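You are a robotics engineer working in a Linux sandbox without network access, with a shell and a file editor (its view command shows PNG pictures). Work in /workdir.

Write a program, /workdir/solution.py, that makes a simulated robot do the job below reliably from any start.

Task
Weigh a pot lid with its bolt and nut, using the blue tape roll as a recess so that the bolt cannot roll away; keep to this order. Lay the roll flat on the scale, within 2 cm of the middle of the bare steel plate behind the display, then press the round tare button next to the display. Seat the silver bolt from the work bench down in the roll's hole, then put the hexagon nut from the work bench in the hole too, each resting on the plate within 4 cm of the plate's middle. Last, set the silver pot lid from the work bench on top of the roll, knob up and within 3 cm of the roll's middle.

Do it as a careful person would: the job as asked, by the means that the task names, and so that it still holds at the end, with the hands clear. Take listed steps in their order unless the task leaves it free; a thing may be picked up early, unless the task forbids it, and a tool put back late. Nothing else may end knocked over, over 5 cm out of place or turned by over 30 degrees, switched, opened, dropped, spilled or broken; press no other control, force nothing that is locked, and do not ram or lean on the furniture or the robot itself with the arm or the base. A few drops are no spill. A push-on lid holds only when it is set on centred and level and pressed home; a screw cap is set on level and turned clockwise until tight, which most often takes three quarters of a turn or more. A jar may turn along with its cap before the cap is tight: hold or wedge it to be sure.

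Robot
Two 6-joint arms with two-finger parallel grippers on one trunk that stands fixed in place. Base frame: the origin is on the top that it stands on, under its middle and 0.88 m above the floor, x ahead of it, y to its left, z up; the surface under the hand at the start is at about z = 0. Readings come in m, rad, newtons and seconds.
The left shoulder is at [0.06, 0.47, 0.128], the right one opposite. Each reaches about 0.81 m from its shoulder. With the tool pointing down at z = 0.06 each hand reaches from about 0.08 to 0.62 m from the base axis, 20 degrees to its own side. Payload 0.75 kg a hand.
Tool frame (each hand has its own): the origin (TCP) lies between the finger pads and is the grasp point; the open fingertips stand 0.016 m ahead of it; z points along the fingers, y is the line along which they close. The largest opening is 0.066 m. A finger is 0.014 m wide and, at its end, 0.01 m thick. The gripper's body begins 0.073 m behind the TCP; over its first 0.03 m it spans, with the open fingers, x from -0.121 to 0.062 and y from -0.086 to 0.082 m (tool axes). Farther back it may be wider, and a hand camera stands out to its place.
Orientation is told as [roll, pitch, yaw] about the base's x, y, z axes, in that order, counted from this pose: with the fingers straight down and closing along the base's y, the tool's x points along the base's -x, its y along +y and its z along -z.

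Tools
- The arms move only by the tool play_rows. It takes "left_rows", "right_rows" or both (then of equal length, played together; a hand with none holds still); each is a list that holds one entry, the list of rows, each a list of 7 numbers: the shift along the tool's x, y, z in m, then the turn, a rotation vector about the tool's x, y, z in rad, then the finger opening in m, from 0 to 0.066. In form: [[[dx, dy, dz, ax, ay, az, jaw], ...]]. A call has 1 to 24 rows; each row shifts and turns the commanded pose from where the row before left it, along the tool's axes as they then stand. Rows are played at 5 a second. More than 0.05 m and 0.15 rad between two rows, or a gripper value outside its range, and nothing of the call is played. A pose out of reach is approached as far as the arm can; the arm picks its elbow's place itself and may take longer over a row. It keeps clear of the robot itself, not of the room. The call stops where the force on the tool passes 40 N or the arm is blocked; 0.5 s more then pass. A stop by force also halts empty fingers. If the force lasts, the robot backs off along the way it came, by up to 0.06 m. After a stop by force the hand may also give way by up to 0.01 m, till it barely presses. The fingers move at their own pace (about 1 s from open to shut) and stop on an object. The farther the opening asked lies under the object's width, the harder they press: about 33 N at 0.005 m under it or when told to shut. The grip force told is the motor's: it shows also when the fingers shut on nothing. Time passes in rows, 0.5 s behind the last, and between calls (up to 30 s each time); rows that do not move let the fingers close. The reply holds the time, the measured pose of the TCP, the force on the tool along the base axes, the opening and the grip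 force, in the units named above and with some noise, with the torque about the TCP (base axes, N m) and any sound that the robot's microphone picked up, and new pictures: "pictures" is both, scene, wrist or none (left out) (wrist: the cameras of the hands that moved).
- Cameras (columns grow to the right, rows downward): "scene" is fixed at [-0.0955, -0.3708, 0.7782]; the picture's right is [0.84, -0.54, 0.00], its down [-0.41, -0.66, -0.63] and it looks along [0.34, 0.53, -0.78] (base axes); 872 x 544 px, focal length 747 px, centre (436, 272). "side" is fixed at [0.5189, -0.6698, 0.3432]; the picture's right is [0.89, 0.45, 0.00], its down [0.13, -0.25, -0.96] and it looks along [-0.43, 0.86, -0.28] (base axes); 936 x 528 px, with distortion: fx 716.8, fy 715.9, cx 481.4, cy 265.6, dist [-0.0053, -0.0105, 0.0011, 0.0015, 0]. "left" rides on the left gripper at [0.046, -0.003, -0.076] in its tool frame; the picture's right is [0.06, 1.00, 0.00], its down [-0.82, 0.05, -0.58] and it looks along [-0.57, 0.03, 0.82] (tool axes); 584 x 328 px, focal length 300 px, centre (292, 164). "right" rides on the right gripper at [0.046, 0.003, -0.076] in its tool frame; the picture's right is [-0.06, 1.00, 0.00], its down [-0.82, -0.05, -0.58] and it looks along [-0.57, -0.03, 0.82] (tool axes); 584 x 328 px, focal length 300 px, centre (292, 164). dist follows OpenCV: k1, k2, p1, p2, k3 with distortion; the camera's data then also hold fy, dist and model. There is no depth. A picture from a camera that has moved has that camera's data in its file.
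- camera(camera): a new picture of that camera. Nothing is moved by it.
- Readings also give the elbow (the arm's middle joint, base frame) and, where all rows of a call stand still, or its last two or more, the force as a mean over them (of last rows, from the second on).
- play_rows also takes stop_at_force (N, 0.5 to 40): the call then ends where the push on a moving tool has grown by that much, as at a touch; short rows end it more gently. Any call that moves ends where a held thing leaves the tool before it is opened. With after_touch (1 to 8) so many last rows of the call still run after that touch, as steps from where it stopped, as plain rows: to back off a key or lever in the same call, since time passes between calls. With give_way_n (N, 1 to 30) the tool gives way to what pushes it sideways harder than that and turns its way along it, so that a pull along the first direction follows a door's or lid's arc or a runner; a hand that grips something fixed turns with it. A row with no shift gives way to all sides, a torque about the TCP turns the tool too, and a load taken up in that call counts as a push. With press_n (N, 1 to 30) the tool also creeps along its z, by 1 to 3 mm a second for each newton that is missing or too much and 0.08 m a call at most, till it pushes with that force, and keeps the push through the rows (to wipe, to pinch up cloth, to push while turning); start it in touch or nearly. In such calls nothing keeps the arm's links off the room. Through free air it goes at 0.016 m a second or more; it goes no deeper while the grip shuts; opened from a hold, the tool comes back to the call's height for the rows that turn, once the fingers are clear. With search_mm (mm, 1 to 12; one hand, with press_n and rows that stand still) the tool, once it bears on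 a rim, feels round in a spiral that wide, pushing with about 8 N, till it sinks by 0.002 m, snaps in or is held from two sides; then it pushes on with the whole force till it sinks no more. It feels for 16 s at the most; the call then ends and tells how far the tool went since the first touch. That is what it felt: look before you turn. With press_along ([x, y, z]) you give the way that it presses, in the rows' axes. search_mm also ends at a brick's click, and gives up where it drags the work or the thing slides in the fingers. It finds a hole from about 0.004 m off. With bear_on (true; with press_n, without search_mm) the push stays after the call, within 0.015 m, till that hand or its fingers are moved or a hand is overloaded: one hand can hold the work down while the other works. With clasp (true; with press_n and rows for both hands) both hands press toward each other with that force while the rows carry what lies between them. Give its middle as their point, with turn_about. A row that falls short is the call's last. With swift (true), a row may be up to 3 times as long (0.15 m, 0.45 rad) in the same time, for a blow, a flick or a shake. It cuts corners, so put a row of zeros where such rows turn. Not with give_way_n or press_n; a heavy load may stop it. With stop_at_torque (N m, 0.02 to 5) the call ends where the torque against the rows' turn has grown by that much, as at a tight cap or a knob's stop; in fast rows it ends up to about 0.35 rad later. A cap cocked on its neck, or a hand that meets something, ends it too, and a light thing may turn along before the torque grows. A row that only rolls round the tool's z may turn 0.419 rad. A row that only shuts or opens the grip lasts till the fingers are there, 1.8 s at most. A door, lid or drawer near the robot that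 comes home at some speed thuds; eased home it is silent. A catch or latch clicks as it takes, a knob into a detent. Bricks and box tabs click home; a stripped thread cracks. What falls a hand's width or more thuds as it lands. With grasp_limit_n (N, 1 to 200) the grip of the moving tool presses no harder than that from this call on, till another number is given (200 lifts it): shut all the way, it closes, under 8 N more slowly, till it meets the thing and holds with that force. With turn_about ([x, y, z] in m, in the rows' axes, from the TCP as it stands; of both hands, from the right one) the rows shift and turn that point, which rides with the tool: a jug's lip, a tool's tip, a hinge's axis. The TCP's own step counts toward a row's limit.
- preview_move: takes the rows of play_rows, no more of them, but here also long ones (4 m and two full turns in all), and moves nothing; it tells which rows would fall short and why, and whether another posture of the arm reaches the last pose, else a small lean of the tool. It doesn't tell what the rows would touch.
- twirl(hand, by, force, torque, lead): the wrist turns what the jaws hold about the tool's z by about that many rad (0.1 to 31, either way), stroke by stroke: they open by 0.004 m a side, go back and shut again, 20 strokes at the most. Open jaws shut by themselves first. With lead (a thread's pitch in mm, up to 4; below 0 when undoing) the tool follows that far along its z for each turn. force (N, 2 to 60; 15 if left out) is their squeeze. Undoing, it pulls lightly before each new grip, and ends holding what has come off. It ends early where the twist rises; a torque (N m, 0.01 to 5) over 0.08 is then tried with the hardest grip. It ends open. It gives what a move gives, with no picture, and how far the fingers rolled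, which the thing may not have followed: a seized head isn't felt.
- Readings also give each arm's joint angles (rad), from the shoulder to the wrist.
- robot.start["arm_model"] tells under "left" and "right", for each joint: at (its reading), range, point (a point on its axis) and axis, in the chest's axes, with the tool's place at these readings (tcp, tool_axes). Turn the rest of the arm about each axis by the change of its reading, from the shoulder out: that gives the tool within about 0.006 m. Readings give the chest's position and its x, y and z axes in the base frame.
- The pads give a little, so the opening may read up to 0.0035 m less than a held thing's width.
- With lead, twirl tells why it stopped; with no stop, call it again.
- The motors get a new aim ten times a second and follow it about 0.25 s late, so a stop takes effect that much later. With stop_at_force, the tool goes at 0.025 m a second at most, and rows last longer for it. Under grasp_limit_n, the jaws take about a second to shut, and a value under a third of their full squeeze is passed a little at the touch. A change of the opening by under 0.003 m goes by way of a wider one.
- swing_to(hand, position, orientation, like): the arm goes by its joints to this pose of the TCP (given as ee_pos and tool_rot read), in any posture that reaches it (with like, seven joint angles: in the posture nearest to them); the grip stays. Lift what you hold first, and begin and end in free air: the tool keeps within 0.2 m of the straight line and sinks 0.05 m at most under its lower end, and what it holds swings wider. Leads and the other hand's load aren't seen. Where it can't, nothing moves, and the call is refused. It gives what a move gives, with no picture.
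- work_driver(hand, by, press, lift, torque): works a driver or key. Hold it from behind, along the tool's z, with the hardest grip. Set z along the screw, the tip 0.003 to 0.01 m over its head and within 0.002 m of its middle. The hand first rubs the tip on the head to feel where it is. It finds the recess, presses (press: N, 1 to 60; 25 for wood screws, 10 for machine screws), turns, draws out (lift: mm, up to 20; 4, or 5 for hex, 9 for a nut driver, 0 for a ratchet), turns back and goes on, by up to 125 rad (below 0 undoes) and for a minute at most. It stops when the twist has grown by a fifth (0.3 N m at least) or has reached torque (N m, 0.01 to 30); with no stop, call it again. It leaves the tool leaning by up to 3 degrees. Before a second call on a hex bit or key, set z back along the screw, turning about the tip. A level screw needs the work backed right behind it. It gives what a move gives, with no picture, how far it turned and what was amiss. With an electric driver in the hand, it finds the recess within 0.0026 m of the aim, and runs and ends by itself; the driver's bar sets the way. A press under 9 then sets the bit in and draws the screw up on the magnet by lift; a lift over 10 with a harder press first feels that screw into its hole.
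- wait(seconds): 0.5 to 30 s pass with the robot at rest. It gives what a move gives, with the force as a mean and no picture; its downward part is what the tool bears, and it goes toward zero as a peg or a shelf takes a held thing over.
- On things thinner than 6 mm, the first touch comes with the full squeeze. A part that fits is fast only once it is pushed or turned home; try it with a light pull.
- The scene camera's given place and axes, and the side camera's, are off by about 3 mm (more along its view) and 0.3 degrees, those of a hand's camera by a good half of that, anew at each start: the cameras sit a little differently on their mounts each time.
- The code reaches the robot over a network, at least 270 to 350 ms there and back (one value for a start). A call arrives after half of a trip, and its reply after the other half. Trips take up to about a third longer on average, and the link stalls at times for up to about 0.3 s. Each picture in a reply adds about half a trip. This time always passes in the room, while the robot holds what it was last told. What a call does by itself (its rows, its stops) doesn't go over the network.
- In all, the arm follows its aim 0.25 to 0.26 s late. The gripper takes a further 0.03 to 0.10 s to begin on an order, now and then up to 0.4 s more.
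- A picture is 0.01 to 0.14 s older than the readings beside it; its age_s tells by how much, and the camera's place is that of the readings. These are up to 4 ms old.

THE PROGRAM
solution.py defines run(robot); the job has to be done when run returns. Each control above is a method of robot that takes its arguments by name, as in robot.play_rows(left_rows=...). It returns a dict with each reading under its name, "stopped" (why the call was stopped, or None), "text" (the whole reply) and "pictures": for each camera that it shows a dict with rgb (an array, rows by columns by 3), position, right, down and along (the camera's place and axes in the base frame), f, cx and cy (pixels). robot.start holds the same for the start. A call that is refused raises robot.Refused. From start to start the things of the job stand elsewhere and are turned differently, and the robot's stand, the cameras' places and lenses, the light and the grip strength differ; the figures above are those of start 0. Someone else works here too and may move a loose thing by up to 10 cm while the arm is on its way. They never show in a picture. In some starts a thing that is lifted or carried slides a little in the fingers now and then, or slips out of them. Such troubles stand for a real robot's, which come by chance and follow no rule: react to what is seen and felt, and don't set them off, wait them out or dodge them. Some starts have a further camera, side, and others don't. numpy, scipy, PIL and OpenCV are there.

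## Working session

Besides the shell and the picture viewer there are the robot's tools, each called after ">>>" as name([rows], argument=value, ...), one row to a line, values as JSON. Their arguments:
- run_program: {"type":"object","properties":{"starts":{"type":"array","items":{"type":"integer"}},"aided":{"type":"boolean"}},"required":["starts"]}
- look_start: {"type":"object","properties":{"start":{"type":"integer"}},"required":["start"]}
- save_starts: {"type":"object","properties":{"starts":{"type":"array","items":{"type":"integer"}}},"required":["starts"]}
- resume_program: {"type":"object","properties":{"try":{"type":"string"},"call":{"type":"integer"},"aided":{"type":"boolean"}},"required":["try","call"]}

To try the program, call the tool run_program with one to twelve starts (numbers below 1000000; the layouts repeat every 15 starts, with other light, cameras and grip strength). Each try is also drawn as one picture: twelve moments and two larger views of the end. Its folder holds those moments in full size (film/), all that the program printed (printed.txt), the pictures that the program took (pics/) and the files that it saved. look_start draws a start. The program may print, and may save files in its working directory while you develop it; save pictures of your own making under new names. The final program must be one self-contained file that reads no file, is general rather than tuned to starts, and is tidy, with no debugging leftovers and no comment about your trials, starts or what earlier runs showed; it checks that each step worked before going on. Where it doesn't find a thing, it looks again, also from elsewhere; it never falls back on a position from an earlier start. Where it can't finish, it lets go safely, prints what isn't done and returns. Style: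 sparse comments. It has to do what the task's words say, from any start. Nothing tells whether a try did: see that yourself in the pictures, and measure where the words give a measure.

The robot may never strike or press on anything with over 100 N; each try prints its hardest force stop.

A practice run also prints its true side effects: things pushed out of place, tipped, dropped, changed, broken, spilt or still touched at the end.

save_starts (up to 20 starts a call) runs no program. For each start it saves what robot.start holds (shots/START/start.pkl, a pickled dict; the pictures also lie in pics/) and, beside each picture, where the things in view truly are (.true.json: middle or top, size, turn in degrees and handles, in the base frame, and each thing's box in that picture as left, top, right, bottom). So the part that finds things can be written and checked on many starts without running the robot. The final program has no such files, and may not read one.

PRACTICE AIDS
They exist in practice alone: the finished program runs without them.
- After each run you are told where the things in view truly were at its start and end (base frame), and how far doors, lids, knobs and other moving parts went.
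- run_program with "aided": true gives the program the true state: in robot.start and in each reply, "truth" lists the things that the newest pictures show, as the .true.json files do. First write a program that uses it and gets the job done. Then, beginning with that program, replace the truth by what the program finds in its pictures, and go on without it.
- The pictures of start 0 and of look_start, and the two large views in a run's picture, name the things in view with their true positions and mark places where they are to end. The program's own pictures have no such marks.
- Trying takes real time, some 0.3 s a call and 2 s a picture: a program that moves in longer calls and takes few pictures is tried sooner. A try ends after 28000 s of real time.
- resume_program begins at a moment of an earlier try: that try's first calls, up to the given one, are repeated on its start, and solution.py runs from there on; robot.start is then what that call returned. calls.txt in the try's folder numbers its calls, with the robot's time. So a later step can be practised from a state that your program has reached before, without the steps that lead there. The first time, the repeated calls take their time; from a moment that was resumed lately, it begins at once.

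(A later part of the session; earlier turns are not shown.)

View /tmp/m0.png

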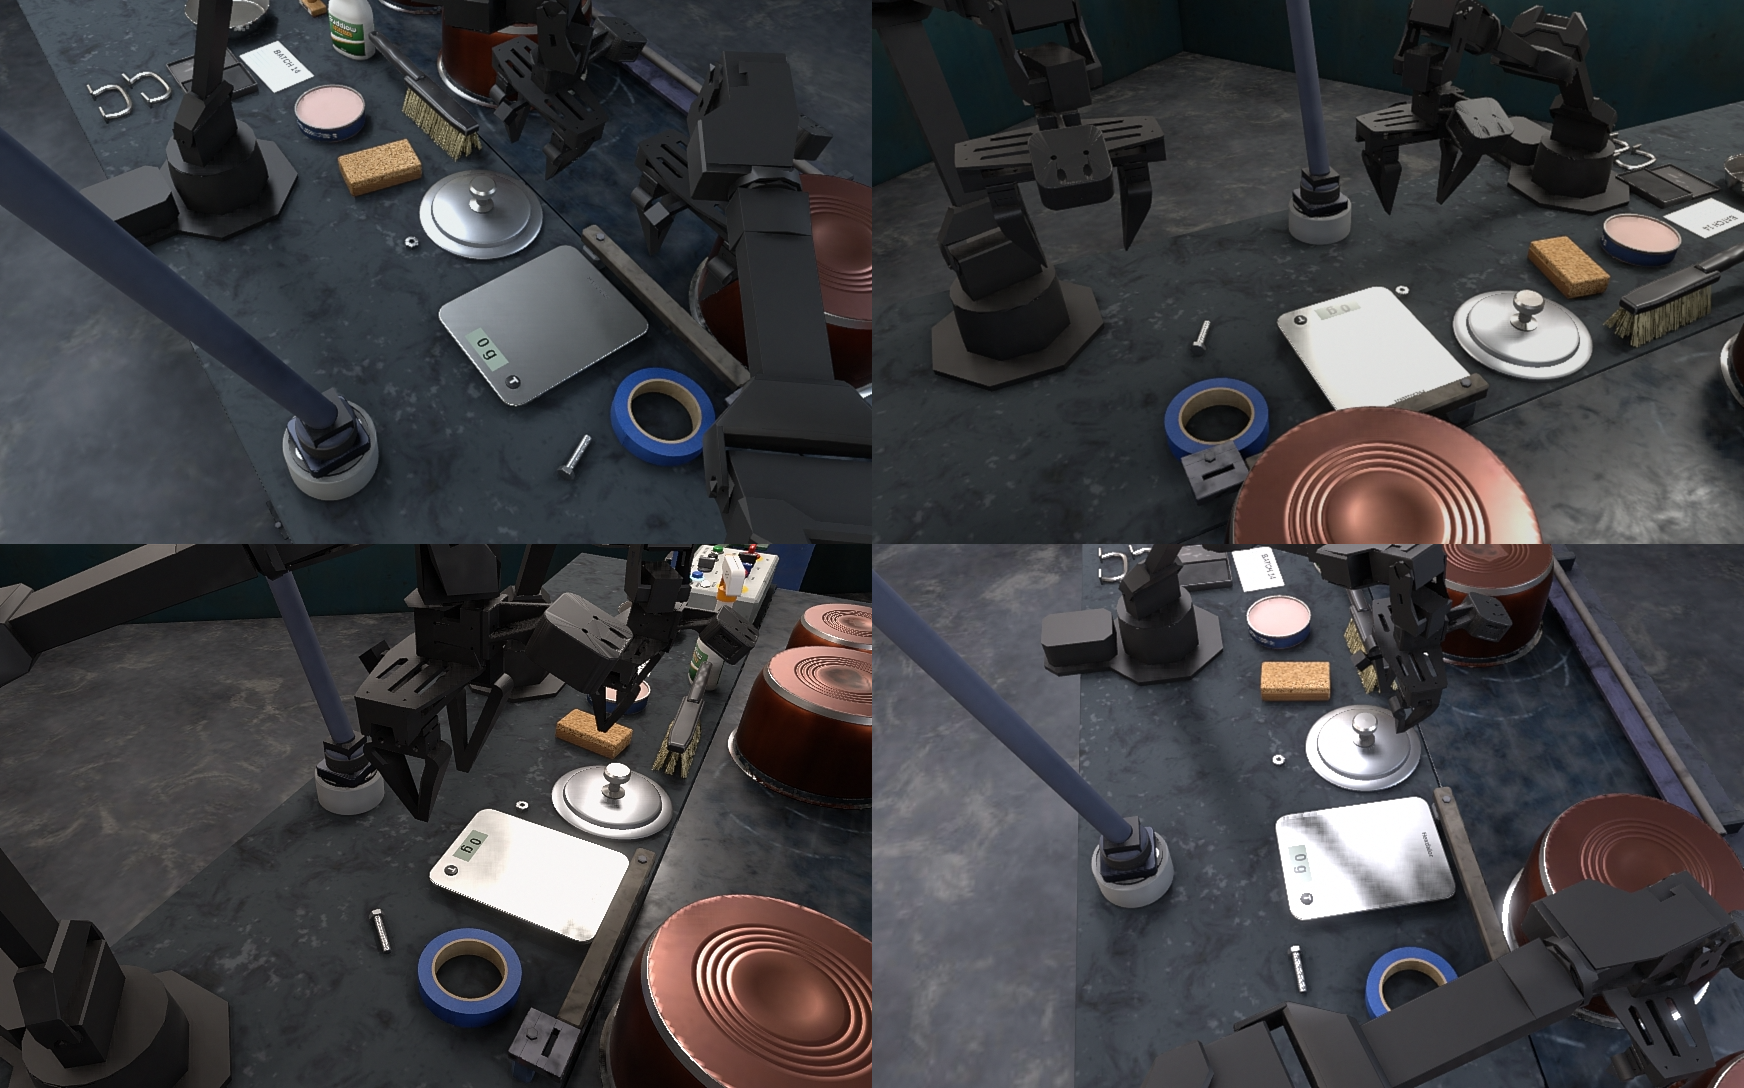

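View /tmp/m1.png

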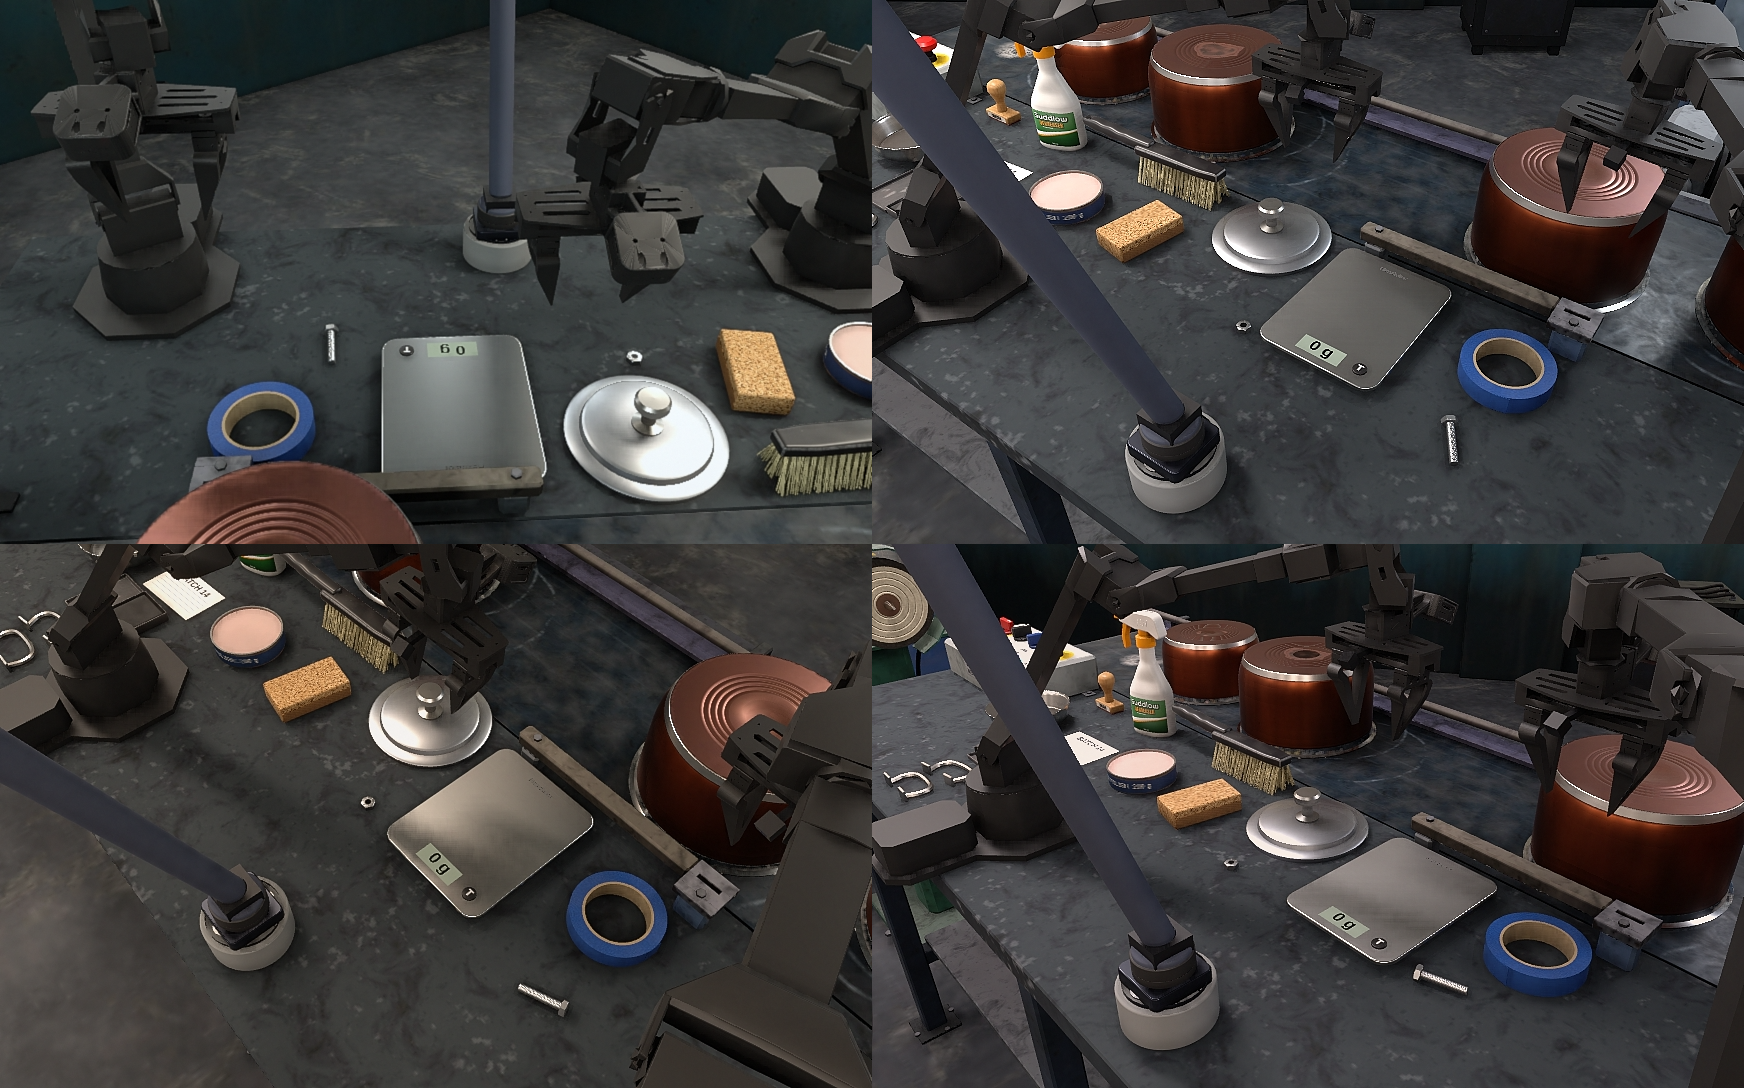

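View /tmp/m2.png

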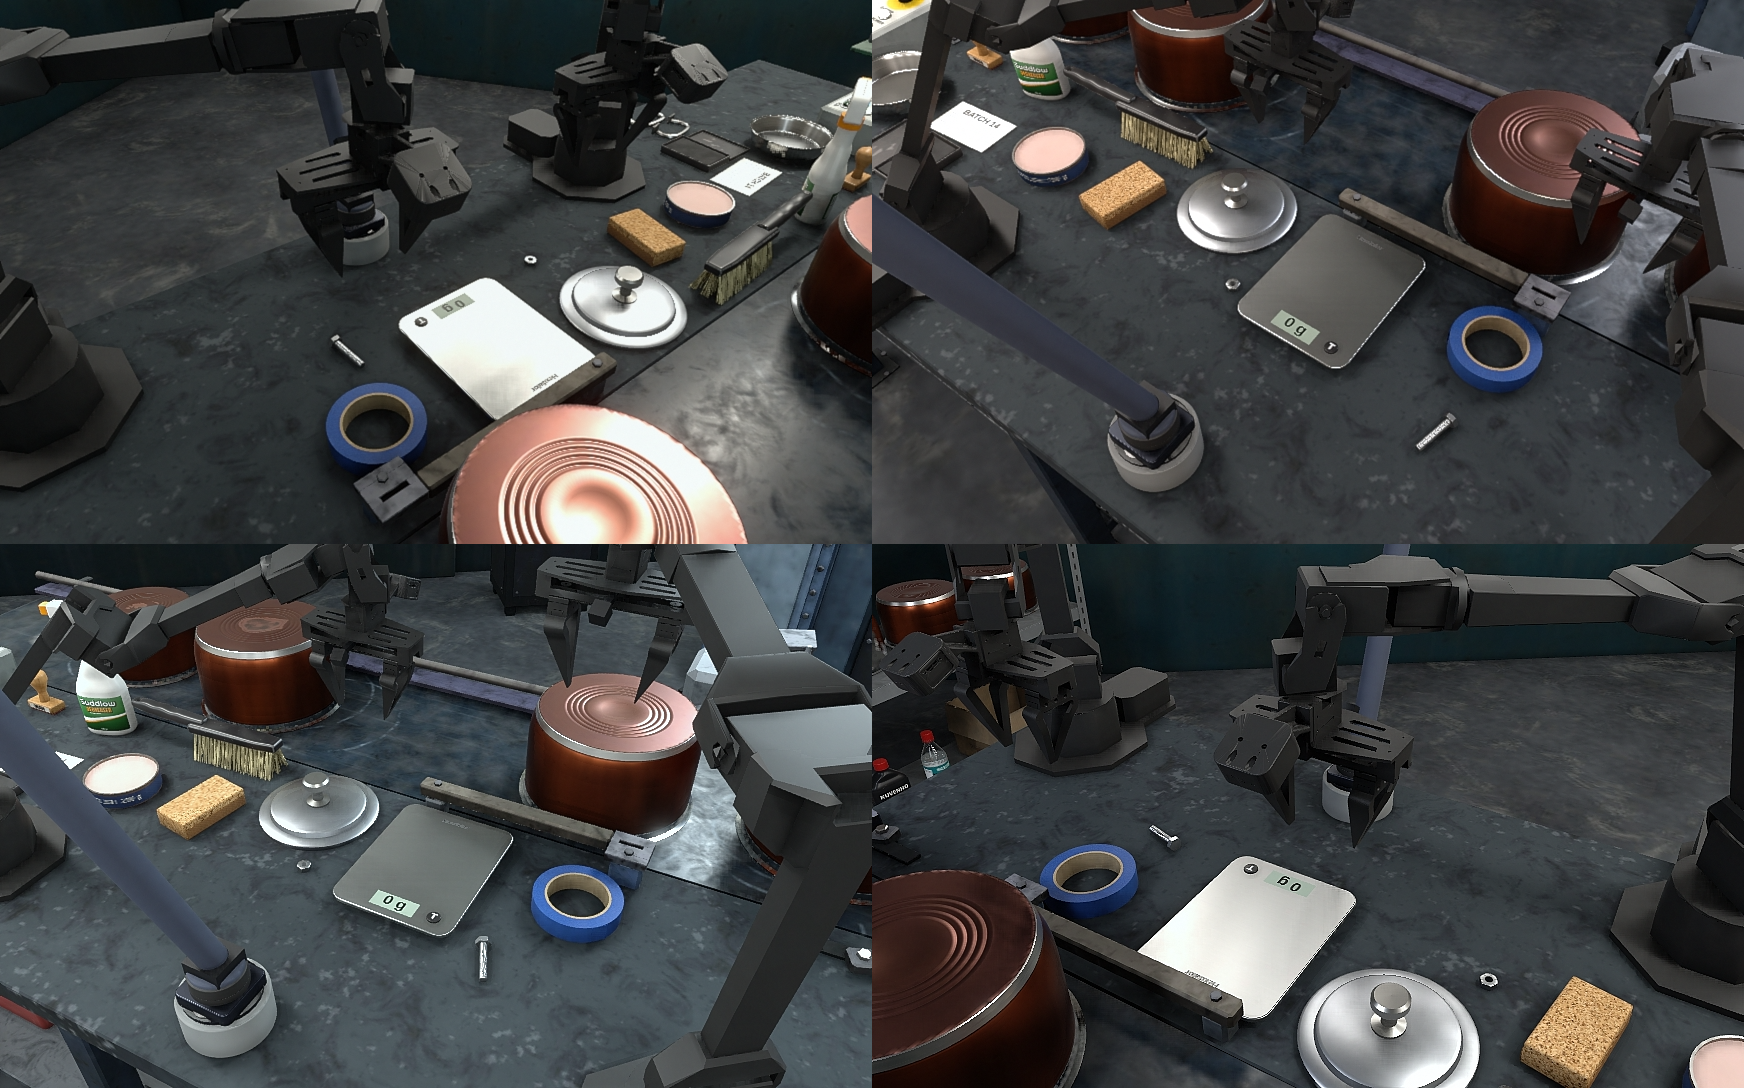

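View /tmp/m3.png

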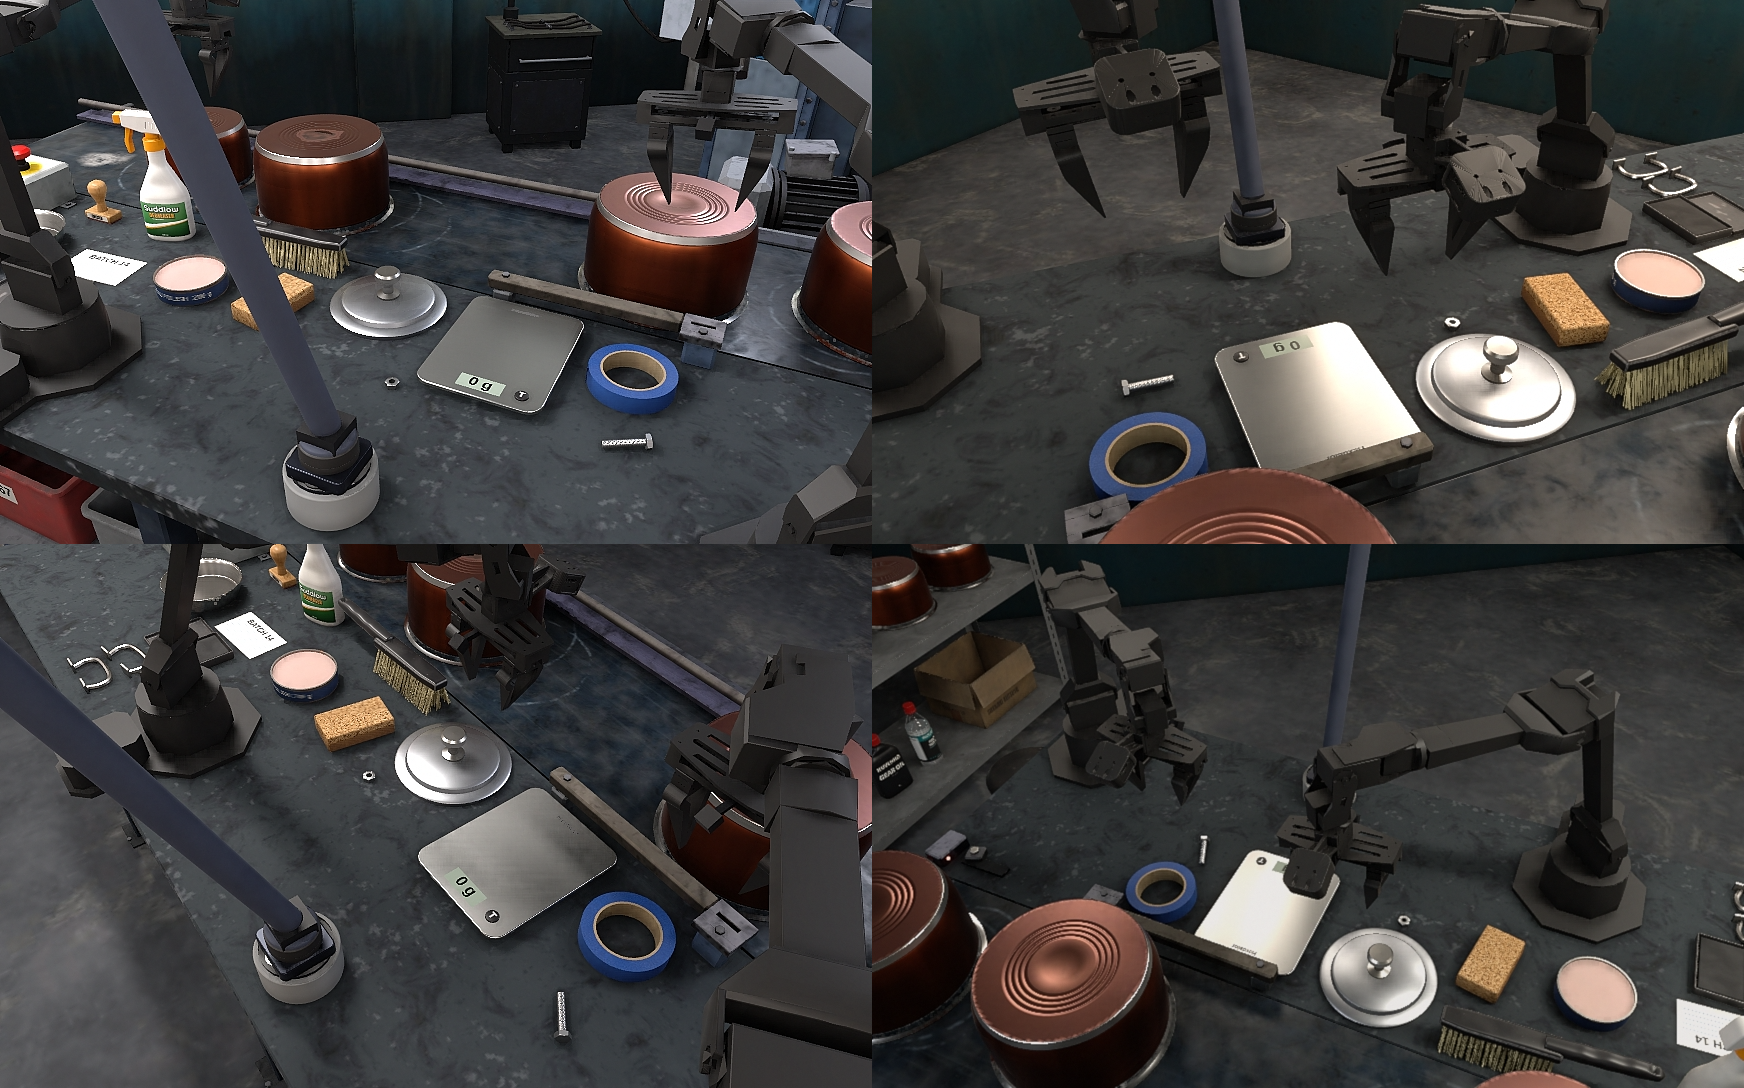

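```bash
cd /workdir; cat > /tmp/crop.py <<'E'
import json, numpy as np
from PIL import Image
def crops(name, cams, starts, size, pad=6):
    out=[]
    for s in starts:
        for c in cams:
            T=json.load(open(f'shots/{s}/pics/000_{c}.true.json'))['things']
            for t in T:
                if t['name']==name and 'box' in t:
                    l,tp,r,b=t['box']; w=max(r-l,b-tp)+2*pad; cx,cy=(l+r)/2,(tp+b)/2
                    out.append((w,Image.open(f'shots/{s}/pics/000_{c}.png').crop((int(cx-w/2),int(cy-w/2),int(cx+w/2),int(cy+w/2))).resize((size,size),Image.LANCZOS)))
    return [o[1] for o in sorted(out,key=lambda o:-o[0])]
W=Image.new('RGB',(1600,1200))
for j,n in enumerate(['metal lid','masking tape']):
    for i,im in enumerate(crops(n,['side','scene'],range(20),400)[:4]): W.paste(im,(i*400,j*400))
for j,n in enumerate(['bolt','nut']):
    for i,im in enumerate(crops(n,['side','scene'],range(20),200)[:8]): W.paste(im,(i*200,800+j*200))
W.save('/tmp/a.png')
E
python3 /tmp/crop.py
```

```text
(no output)
```

View /tmp/a.png

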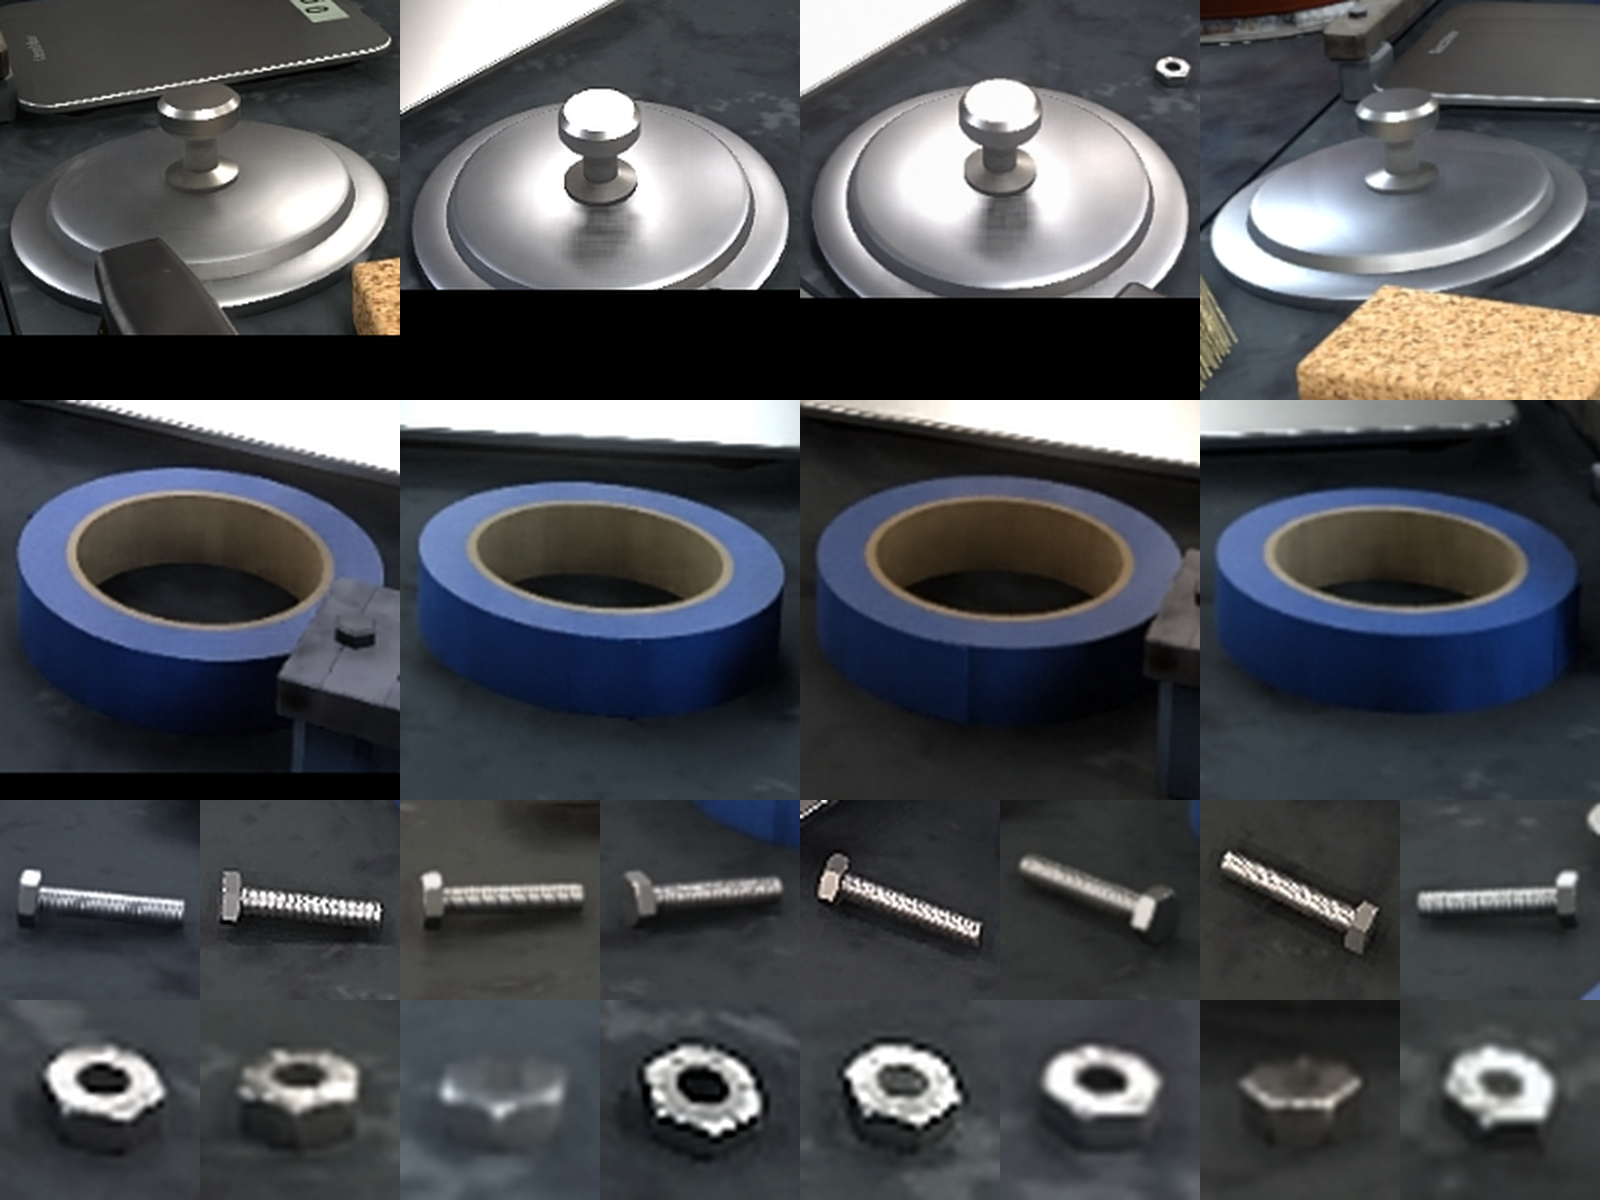

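```bash
mkdir -p /workdir/dev; cd /workdir; cat > dev/base.py <<'E'
import numpy as np, pickle
from scipy.spatial.transform import Rotation as Rot
DOWN=np.diag([-1.,1.,-1.])
def pose_of(r,h):
    return np.array(r[h+'_ee_pos']), Rot.from_euler('xyz',r[h+'_tool_rot']).as_matrix()@DOWN
def ori(yaw,pitch=0,roll=0):
    return Rot.from_euler('xyz',[roll,pitch,yaw]).as_matrix()@DOWN
class Arm:
    def __init__(s,robot,h):
        s.robot,s.h=robot,h; s.r=robot.start
        s.p,s.R=pose_of(s.r,h); s.jaw=0.066
    def rows(s,p,R,step=0.04,turn=0.14):
        rv=Rot.from_matrix(s.R.T@R).as_rotvec()
        n=int(max(1,np.ceil(np.linalg.norm(p-s.p)/step),np.ceil(np.linalg.norm(rv)/turn)))
        out=[];Rc=s.R.copy();d=(p-s.p)/n
        for i in range(n):
            out.append([*map(float,Rc.T@d),*map(float,rv/n),s.jaw]); Rc=Rc@Rot.from_rotvec(rv/n).as_matrix()
        return out
    def go(s,p,R=None,jaw=None,step=0.04,pics=None,hold=0,**kw):
        p=np.array(p,float); R=s.R if R is None else R
        if jaw is not None: s.jaw=jaw
        rows=s.rows(p,R,step)+[[0,0,0,0,0,0,s.jaw]]*hold
        while rows:
            a={s.h+'_rows':[rows[:24]]}; rows=rows[24:]
            if pics and not rows: a['pictures']=pics
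            s.r=s.robot.play_rows(**a,**kw)
        s.p,s.R=p,R
        m,M=pose_of(s.r,s.h)
        print(s.h,'t',s.r['time'],'cmd',p.round(4),'err mm',((m-p)*1000).round(1),'rot err deg',np.degrees(Rot.from_matrix(M@R.T).as_rotvec()).round(2),'F',s.r[s.h+'_contact_force'],'open',s.r[s.h+'_opening'],'stop',s.r['stopped'])
        return s.r
E
cat dev/base.py > solution.py; cat >> solution.py <<'E'
def run(robot):
    log=[]
    T={t['name']:t for t in robot.start['truth']} if isinstance(robot.start['truth'],list) else robot.start['truth']
    print(T.keys())
    L,Rr=Arm(robot,'left'),Arm(robot,'right')
    sy=T['kitchen scale']['centre'][1]
    r=L.go([0.25,0.35,0.25],ori(0)); print(r['text']); print(r.keys())
    for i in range(3): L.go(L.p)
    A=Rr
    for p,R in [([0.2,sy,0.25],ori(0)),([0.2,sy,0.2],ori(0)),([0.2,sy-0.03,0.2],ori(0)),([0.2,sy,0.2],ori(0)),([0.2,sy+0.03,0.2],ori(0)),([0.2,sy,0.2],ori(0)),
                ([0.22,sy,0.12],ori(0)),([0.22,sy,0.08],ori(0)),([0.22,sy,0.12],ori(0)),([0.3,sy,0.2],ori(0,0.4)),([0.3,sy-0.08,0.15],ori(1.57)),([0.3,sy+0.08,0.15],ori(-1.57))]:
        log.append(A.go(p,R,pics='wrist'))
    log.append(A.go([0.2,sy-0.2,0.2],ori(0),pics='wrist'))
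    log.append(A.go([0.2,sy-0.2,0.2],ori(0),jaw=0.03,pics='wrist'))
    log.append(A.go([0.2,sy-0.2,0.2],ori(0),jaw=0.0,pics='both'))
    print(log[-1]['text'])
    pickle.dump(log,open('log.pkl','wb'))
E
```

```text
(no output)
```

>>> run_program(starts=[0], aided=true)

```text
start 0: the program ran to its end; ended at 36 s after 19 calls; force stops 0; side effects: none; picture: runs/002_start0/film.png
truly, at the start (base frame, m): masking tape middle [0.34, -0.16, 0.013], turned -90.0 degrees; kitchen scale pan top [0.323, 0.019, 0.018], turned -90.0 degrees; kitchen scale tare button middle [0.219, -0.036, 0.019], slid to -0.0 (shut 0.0, open 0.002); bolt middle [0.228, -0.146, 0.009], turned 22.0 degrees; nut middle [0.237, 0.224, 0.004], turned 120.0 degrees; metal lid middle [0.35, 0.22, 0.031], turned -90.0 degrees; kitchen scale middle [0.305, 0.019, 0.009], turned -90.0 degrees; copper drum middle [0.588, -0.139, 0.072], turned -70.0 degrees; sanding block middle [0.27, 0.37, 0.015], turned -10.0 degrees; hand brush middle [0.4, 0.47, 0.039], turned -87.0 degrees
truly, at the end (base frame, m): masking tape middle [0.34, -0.16, 0.013], turned -90.0 degrees; kitchen scale pan top [0.323, 0.019, 0.018], turned -90.0 degrees; kitchen scale tare button middle [0.219, -0.036, 0.019], slid to -0.0 (shut 0.0, open 0.002); bolt middle [0.228, -0.146, 0.009], turned 22.0 degrees; nut middle [0.237, 0.224, 0.004], turned 120.0 degrees; metal lid middle [0.35, 0.22, 0.031], turned -90.0 degrees; sanding block middle [0.27, 0.37, 0.015], turned -10.0 degrees; hand brush middle [0.4, 0.47, 0.039], turned -87.0 degrees; copper drum middle [0.588, -0.139, 0.072], turned -70.0 degrees; polish tin middle [0.265, 0.52, 0.014], turned -80.0 degrees; kitchen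 scale middle [0.305, 0.019, 0.009], turned -90.0 degrees; copper drum middle [0.62, -0.458, 0.072], turned -20.0 degrees; degreaser bottle trigger middle [0.375, 0.709, 0.18], turned to -0.0 degrees (shut 0.0, open 20.0); degreaser bottle middle [0.385, 0.68, 0.112], turned -70.0 degrees; copper drum middle [0.6, 0.49, 0.072], turned -90.0 degrees; index card middle [0.25, 0.7, 0.001], turned -86.0 degrees
truly, parts that move: kitchen scale tare button slides from 0 (shut) to 2 (open) mm: -0 at the start, -0 to -0 on the way, -0 at the end; degreaser bottle trigger turns from 0 (shut) to 20 (open) degrees: -0 at the start, -0 to -0 on the way, -0 at the end
ne
right t 11.4 cmd [0.2   0.019 0.2  ] err mm [ 1.8 -2.2  2.8] rot err deg [ 0.   -0.4   0.11] F [-6.3, -21.8, -9.9] open 0.066 stop None
right t 12.7 cmd [0.2   0.049 0.2  ] err mm [ 1.4 -0.2  2.1] rot err deg [-0.29 -0.29  0.17] F [-4.1, -17.0, -6.2] open 0.066 stop None
right t 13.9 cmd [0.2   0.019 0.2  ] err mm [  0.4   6.9 -11.9] rot err deg [-1.6   0.11  0.  ] F [6.2, 26.1, 8.3] open 0.066 stop None
right t 15.6 cmd [0.22  0.019 0.12 ] err mm [-1.7  2.  -6.9] rot err deg [-1.09  0.    0.  ] F [5.6, 18.8, 3.9] open 0.066 stop None
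right t 16.8 cmd [0.22  0.019 0.08 ] err mm [-0.7  2.9  5.2] rot err deg [ 0.17 -0.52  0.  ] F [0.9, 4.9, 5.0] open 0.066 stop None
right t 18.1 cmd [0.22  0.019 0.12 ] err mm [ -1.7  -1.2 -16.5] rot err deg [-1.78  0.17  0.  ] F [-1.0, -4.2, -7.0] open 0.066 stop None
right t 19.9 cmd [0.3   0.019 0.2  ] err mm [-28.4   0.1 -23.5] rot err deg [ 0.14 -8.14  0.36] F [-5.3, -7.4, -1.2] open 0.066 stop None
right t 23.3 cmd [ 0.3   -0.061  0.15 ] err mm [-19.    1.3 -34.7] rot err deg [-1.4  -7.16 -0.26] F [8.5, 17.0, 1.3] open 0.066 stop None
right t 28.4 cmd [0.3   0.099 0.15 ] err mm [-19.  -29.2 -23. ] rot err deg [-2.07 -7.87 31.42] F [-3.7, -8.2, -0.2] open 0.066 stop None
right t 31.9 cmd [ 0.2   -0.181  0.2  ] err mm [135.  -37.4 -20.6] rot err deg [-2.54 -6.8  31.26] F [10.6, 11.9, 4.0] open 0.066 stop None
right t 33.9 cmd [ 0.2   -0.181  0.2  ] err mm [134.7 -38.  -20.8] rot err deg [-2.37 -6.75 31.27] F [8.9, 10.5, 3.1] open 0.0298 stop None
right t 35.6 cmd [ 0.2   -0.181  0.2  ] err mm [134.6 -38.2 -20.8] rot err deg [-2.37 -6.75 31.27] F [9.2, 10.0, 3.8] open 0.0001 stop None
time: 35.6
left_ee_pos: [0.2485, 0.3518, 0.2489]
left_tool_rot: [-0.007, 0.003, 0.004]
left_contact_force: [2.7, -1.9, 0.7]
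left_mean force: [2.53, -1.9, 0.33]
left_ft_torque: [-0.03, -0.06, 0.06]
left_opening: 0.066
left_grip_force: 0.1
left_joint angles: [0.552, -0.45, 0.0, 1.939, 0.009, 1.653, 0.555]
left_elbow: [-0.0041, 0.5099, 0.4211]
right_ee_pos: [0.3346, -0.2192, 0.1792]
right_tool_rot: [-0.071, -0.101, 0.55]
right_contact_force: [9.2, 10.0, 3.8]
right_mean force: [9.28, 10.75, 3.24]
right_ft_torque: [-0.28, 0.27, -0.04]
right_opening: 0.0001
right_grip_force: 25.8
right_joint angles: [0.791, 0.0, 0.0, 1.74, -0.096, 1.323, 0.262]
right_elbow: [0.104, -0.4309, 0.4301]
right joints allow a turn about the tool's z of: [2.793, -3.316]
chest position: [-0.0, -0.0, 0.1279]
chest axes: [[1.0, 0.0, 0.0], [0.0, 1.0, 0.0], [0.0, 0.0, 1.0]]
```

```bash
cd /workdir; ls runs/002_start0 runs/002_start0/pics | head -80; head -c 3500 runs/002_start0/printed.txt; cat runs/002_start0/calls.txt | cut -c1-200
```

```text
runs/002_start0:
calls.txt
film
film.png
log.pkl
pics
printed.txt
solution.py

runs/002_start0/pics:
000_left.json
000_left.png
000_right.json
000_right.png
000_scene.json
000_scene.png
000_side.json
000_side.png
006_right.json
006_right.png
007_right.json
007_right.png
008_right.json
008_right.png
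009_right.json
009_right.png
011_right.json
011_right.png
012_right.json
012_right.png
013_right.json
013_right.png
014_right.json
014_right.png
016_right.json
016_right.png
017_right.json
017_right.png
018_right.json
018_right.png
020_right.json
020_right.png
021_right.json
021_right.png
023_right.json
023_right.png
024_right.json
024_right.png
024_scene.json
024_scene.png
dict_keys(['masking tape', 'kitchen scale pan', 'kitchen scale tare button', 'bolt', 'nut', 'metal lid', 'kitchen scale', 'copper drum', 'sanding block', 'hand brush'])
left t 2.1 cmd [0.25 0.35 0.25] err mm [ 1.5 -0.7 -1. ] rot err deg [-0.4  0.   0. ] F [9.1, -6.0, 6.6] open 0.066 stop None
time: 2.1
left_ee_pos: [0.2515, 0.3493, 0.249]
left_tool_rot: [-0.007, 0.0, 0.0]
left_contact_force: [9.1, -6.0, 6.6]
left_ft_torque: [-0.14, -0.29, 0.03]
left_opening: 0.066
left_grip_force: 0.1
left_joint angles: [0.557, -0.438, 0.0, 1.93, 0.007, 1.648, 0.557]
left_elbow: [-0.0008, 0.5073, 0.4247]
right_ee_pos: [0.3351, -0.1131, 0.2434]
right_tool_rot: [-0.009, 0.009, 0.001]
right_contact_force: [6.7, 8.5, 7.9]
right_ft_torque: [-0.36, 0.16, 0.0]
right_opening: 0.066
right_grip_force: 0.1
right_joint angles: [0.913, 0.347, 0.0, 1.045, 0.002, 1.761, 0.911]
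right_elbow: [0.1563, -0.3457, 0.3887]
left joints allow a turn about the tool's z of: [3.491, -2.443]
chest position: [-0.0, -0.0, 0.1279]
chest axes: [[1.0, 0.0, 0.0], [0.0, 1.0, 0.0], [0.0, 0.0, 1.0]]
dict_keys(['stopped', 'text', 'time', 'left_ee_pos', 'left_tool_rot', 'left_contact_force', 'left_ft_torque', 'left_opening', 'left_grip_force', 'left_joint angles', 'left_elbow', 'right_ee_pos', 'right_tool_rot', 'right_contact_force', 'right_ft_torque', 'right_opening', 'right_grip_force', 'right_joint angles', 'right_elbow', "left joints allow a turn about the tool's z of", 'chest position', 'chest axes', 'truth', 'pictures'])
left t 3.2 cmd [0.25 0.35 0.25] err mm [ 0.7  0.1 -0.6] rot err deg [-0.4   0.11  0.11] F [9.0, -7.9, 5.4] open 0.066 stop None
left t 4.3 cmd [0.25 0.35 0.25] err mm [ 0.5  0.3 -0.8] rot err deg [-0.4   0.11  0.11] F [9.0, -6.3, 4.9] open 0.066 stop None
left t 5.3 cmd [0.25 0.35 0.25] err mm [ 0.3  0.4 -0.9] rot err deg [-0.4   0.11  0.11] F [7.1, -5.7, 3.4] open 0.066 stop None
right t 7.5 cmd [0.2   0.019 0.25 ] err mm [-0.5 -1.3  2.7] rot err deg [ 0.11 -0.23  0.11] F [-4.6, -18.8, -9.0] open 0.066 stop None
right t 8.9 cmd [0.2   0.019 0.2  ] err mm [  0.3   1.6 -13.6] rot err deg [-1.89  0.17  0.17] F [8.1, 28.0, 7.4] open 0.066 stop None
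right t 10.2 cmd [ 0.2   -0.011  0.2  ] err mm [ 0.   3.3 -9.9] rot err deg [-1.49  0.11  0.  ] F [5.8, 22.3, 7.7] open 0.066 stop None
right t 11.4 cmd [0.2   0.019 0.2  ] err mm [ 1.8 -2.2  2.8] rot err deg [ 0.   -0.4   0.11] F [-6.3, -21.8, -9.9] open 0.066 stop None
right t 12.7 cmd [0.2   0.049 0.2  ] err mm [ 1.4 -0.2  2.1] rot err deg [-0.29 -0.29  0.17] F [-4.1, -17.0, -6.2] open 0.066 stop None
right t 13.9 cmd [0.2   0.019 0.2  ] err mm [  0.4   6.9 -11.9] rot err deg [-1.6   0.11  0.  ] F [6.2, 26.1, 8.3] open 0.066 stop None
right t 15.6 cmd [0.22  0.019 0.12 ] err mm [-1.7  2.  -6.9] rot err deg [-1.09  0.    0.  ] F [5.6, 18.8, 3.9] open 0.066 stop None
right t 16.8 cmd [0.22  0.019 0.08 ] err mm [-0.7  2.9  5.2] rot err deg [ 0.17 -0.52  0.  ] F [0.9, 4.9, 5.0] open 0.066 stop None
right t 18.1 cmd [0.22  0.019 0.12 ] err mm [ -1.7  -1.2 -16.5] rot err deg [-1.78  0.17  0.  ] F [-1.0, -4.2, -7.0] open 0.066 stop None
right t 19.9 cmd [0.3   0.019 0.2  ] err mm [-28.4   0.1 -23.5] rot err deg [ 0.14 -8.14  0.36] F [-5.3, -7.4, -1.2] open 0.066 stop None
right t 23.3 cmd [ 0.3   -0.061  0.15 ] err mm [-19.    1.3 -34.7] rot err deg [-1.4  -7.16 -0.26] F [8.5, 17.0, 1.3] open 0.066 stop None
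right t 28.4 cmd [0.3   0.099 0.15 ] err mm [-19.  -29.2 -23. ] rot err deg [-2.07 -7.87 31.42] F [-3.7, -8.2, -0.2] open 0.061 2.1 s play_rows
2 3.2 s play_rows
3 4.3 s play_rows
4 5.3 s play_rows
5 7.5 s play_rows
6 8.9 s play_rows
7 10.2 s play_rows
8 11.4 s play_rows
9 12.7 s play_rows
10 13.9 s play_rows
11 15.6 s play_rows
12 16.8 s play_rows
13 18.1 s play_rows
14 19.9 s play_rows
15 23.3 s play_rows
16 28.4 s play_rows
17 31.9 s play_rows
18 33.9 s play_rows
19 35.6 s play_rows
```

```bash
cd /workdir; python3 -c "
import pickle
L=pickle.load(open('runs/002_start0/log.pkl','rb'))
for i in range(8,13):
    print(i,[l for l in L[i]['text'].split('\n') if not l.startswith(('left','chest'))])
from PIL import Image
W=Image.new('RGB',(584*3,328*4))
for k,i in enumerate([0,1,3,6,7,8,9,10,11,12,13,14]):
    W.paste(Image.fromarray(L[i]['pictures']['right']['rgb']),((k%3)*584,(k//3)*328))
W.save('/tmp/a.png')
"
```

```text
8 ['time: 18.1', 'right_ee_pos: [0.2183, 0.0178, 0.1035]', 'right_tool_rot: [-0.031, 0.003, 0.0]', 'right_contact_force: [-1.0, -4.2, -7.0]', 'right_ft_torque: [0.33, -0.07, -0.03]', 'right_opening: 0.066', 'right_grip_force: 0.0', 'right_joint angles: [1.26, 0.611, 0.0, 1.082, -0.005, 1.48, 1.26]', 'right_elbow: [0.1283, -0.2574, 0.3417]', "right joints allow a turn about the tool's z of: [1.745, -4.189]"]
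9 ['time: 19.9', 'right_ee_pos: [0.2716, 0.0191, 0.1765]', 'right_tool_rot: [0.002, 0.258, 0.007]', 'right_contact_force: [-5.3, -7.4, -1.2]', 'right_ft_torque: [0.32, -0.24, -0.14]', 'right_opening: 0.066', 'right_grip_force: 0.0', 'right_joint angles: [1.079, 0.942, 0.0, 0.243, 0.26, 2.068, 1.182]', 'right_elbow: [0.1898, -0.2221, 0.2571]', 'right hand out of reach, approached as far as the arm can: row 3 (row 3: the arm is stretched; short by 0.035 m and 0.122 rad)', "right joints allow a turn about the tool's z of: [1.745, -4.189]"]
10 ['time: 23.3', 'right_ee_pos: [0.281, -0.0597, 0.1153]', 'right_tool_rot: [-0.125, 0.024, 1.564]', 'right_contact_force: [8.5, 17.0, 1.3]', 'right_ft_torque: [-0.3, 0.19, -0.09]', 'right_opening: 0.066', 'right_grip_force: 0.0', 'right_joint angles: [1.131, 0.384, 0.0, 1.422, -0.129, 1.307, -0.403]', 'right_elbow: [0.1331, -0.3164, 0.3825]', "right joints allow a turn about the tool's z of: [3.316, -2.618]"]
11 ['time: 28.4', 'right_ee_pos: [0.281, 0.0698, 0.127]', 'right_tool_rot: [0.121, -0.071, -1.025]', 'right_contact_force: [-3.7, -8.2, -0.2]', 'right_ft_torque: [0.36, -0.23, 0.08]', 'right_opening: 0.066', 'right_grip_force: 0.2', 'right_joint angles: [1.227, 1.018, 0.0, 0.248, -0.136, 1.822, 2.208]', 'right_elbow: [0.1591, -0.2038, 0.234]', 'right hand out of reach, approached as far as the arm can: row 20 (row 20: the arm is stretched; short by 0.008 m and 0.14 rad)', "right joints allow a turn about the tool's z of: [0.698, -5.236]"]
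12 ['time: 31.9', 'right_ee_pos: [0.335, -0.2184, 0.1794]', 'right_tool_rot: [-0.074, -0.101, 0.55]', 'right_contact_force: [10.6, 11.9, 4.0]', 'right_ft_torque: [-0.33, 0.19, -0.03]', 'right_opening: 0.066', 'right_grip_force: 0.0', 'right_joint angles: [0.792, 0.003, 0.0, 1.735, -0.098, 1.323, 0.265]', 'right_elbow: [0.1047, -0.4292, 0.4284]', "right joints allow a turn about the tool's z of: [2.793, -3.316]"]
```

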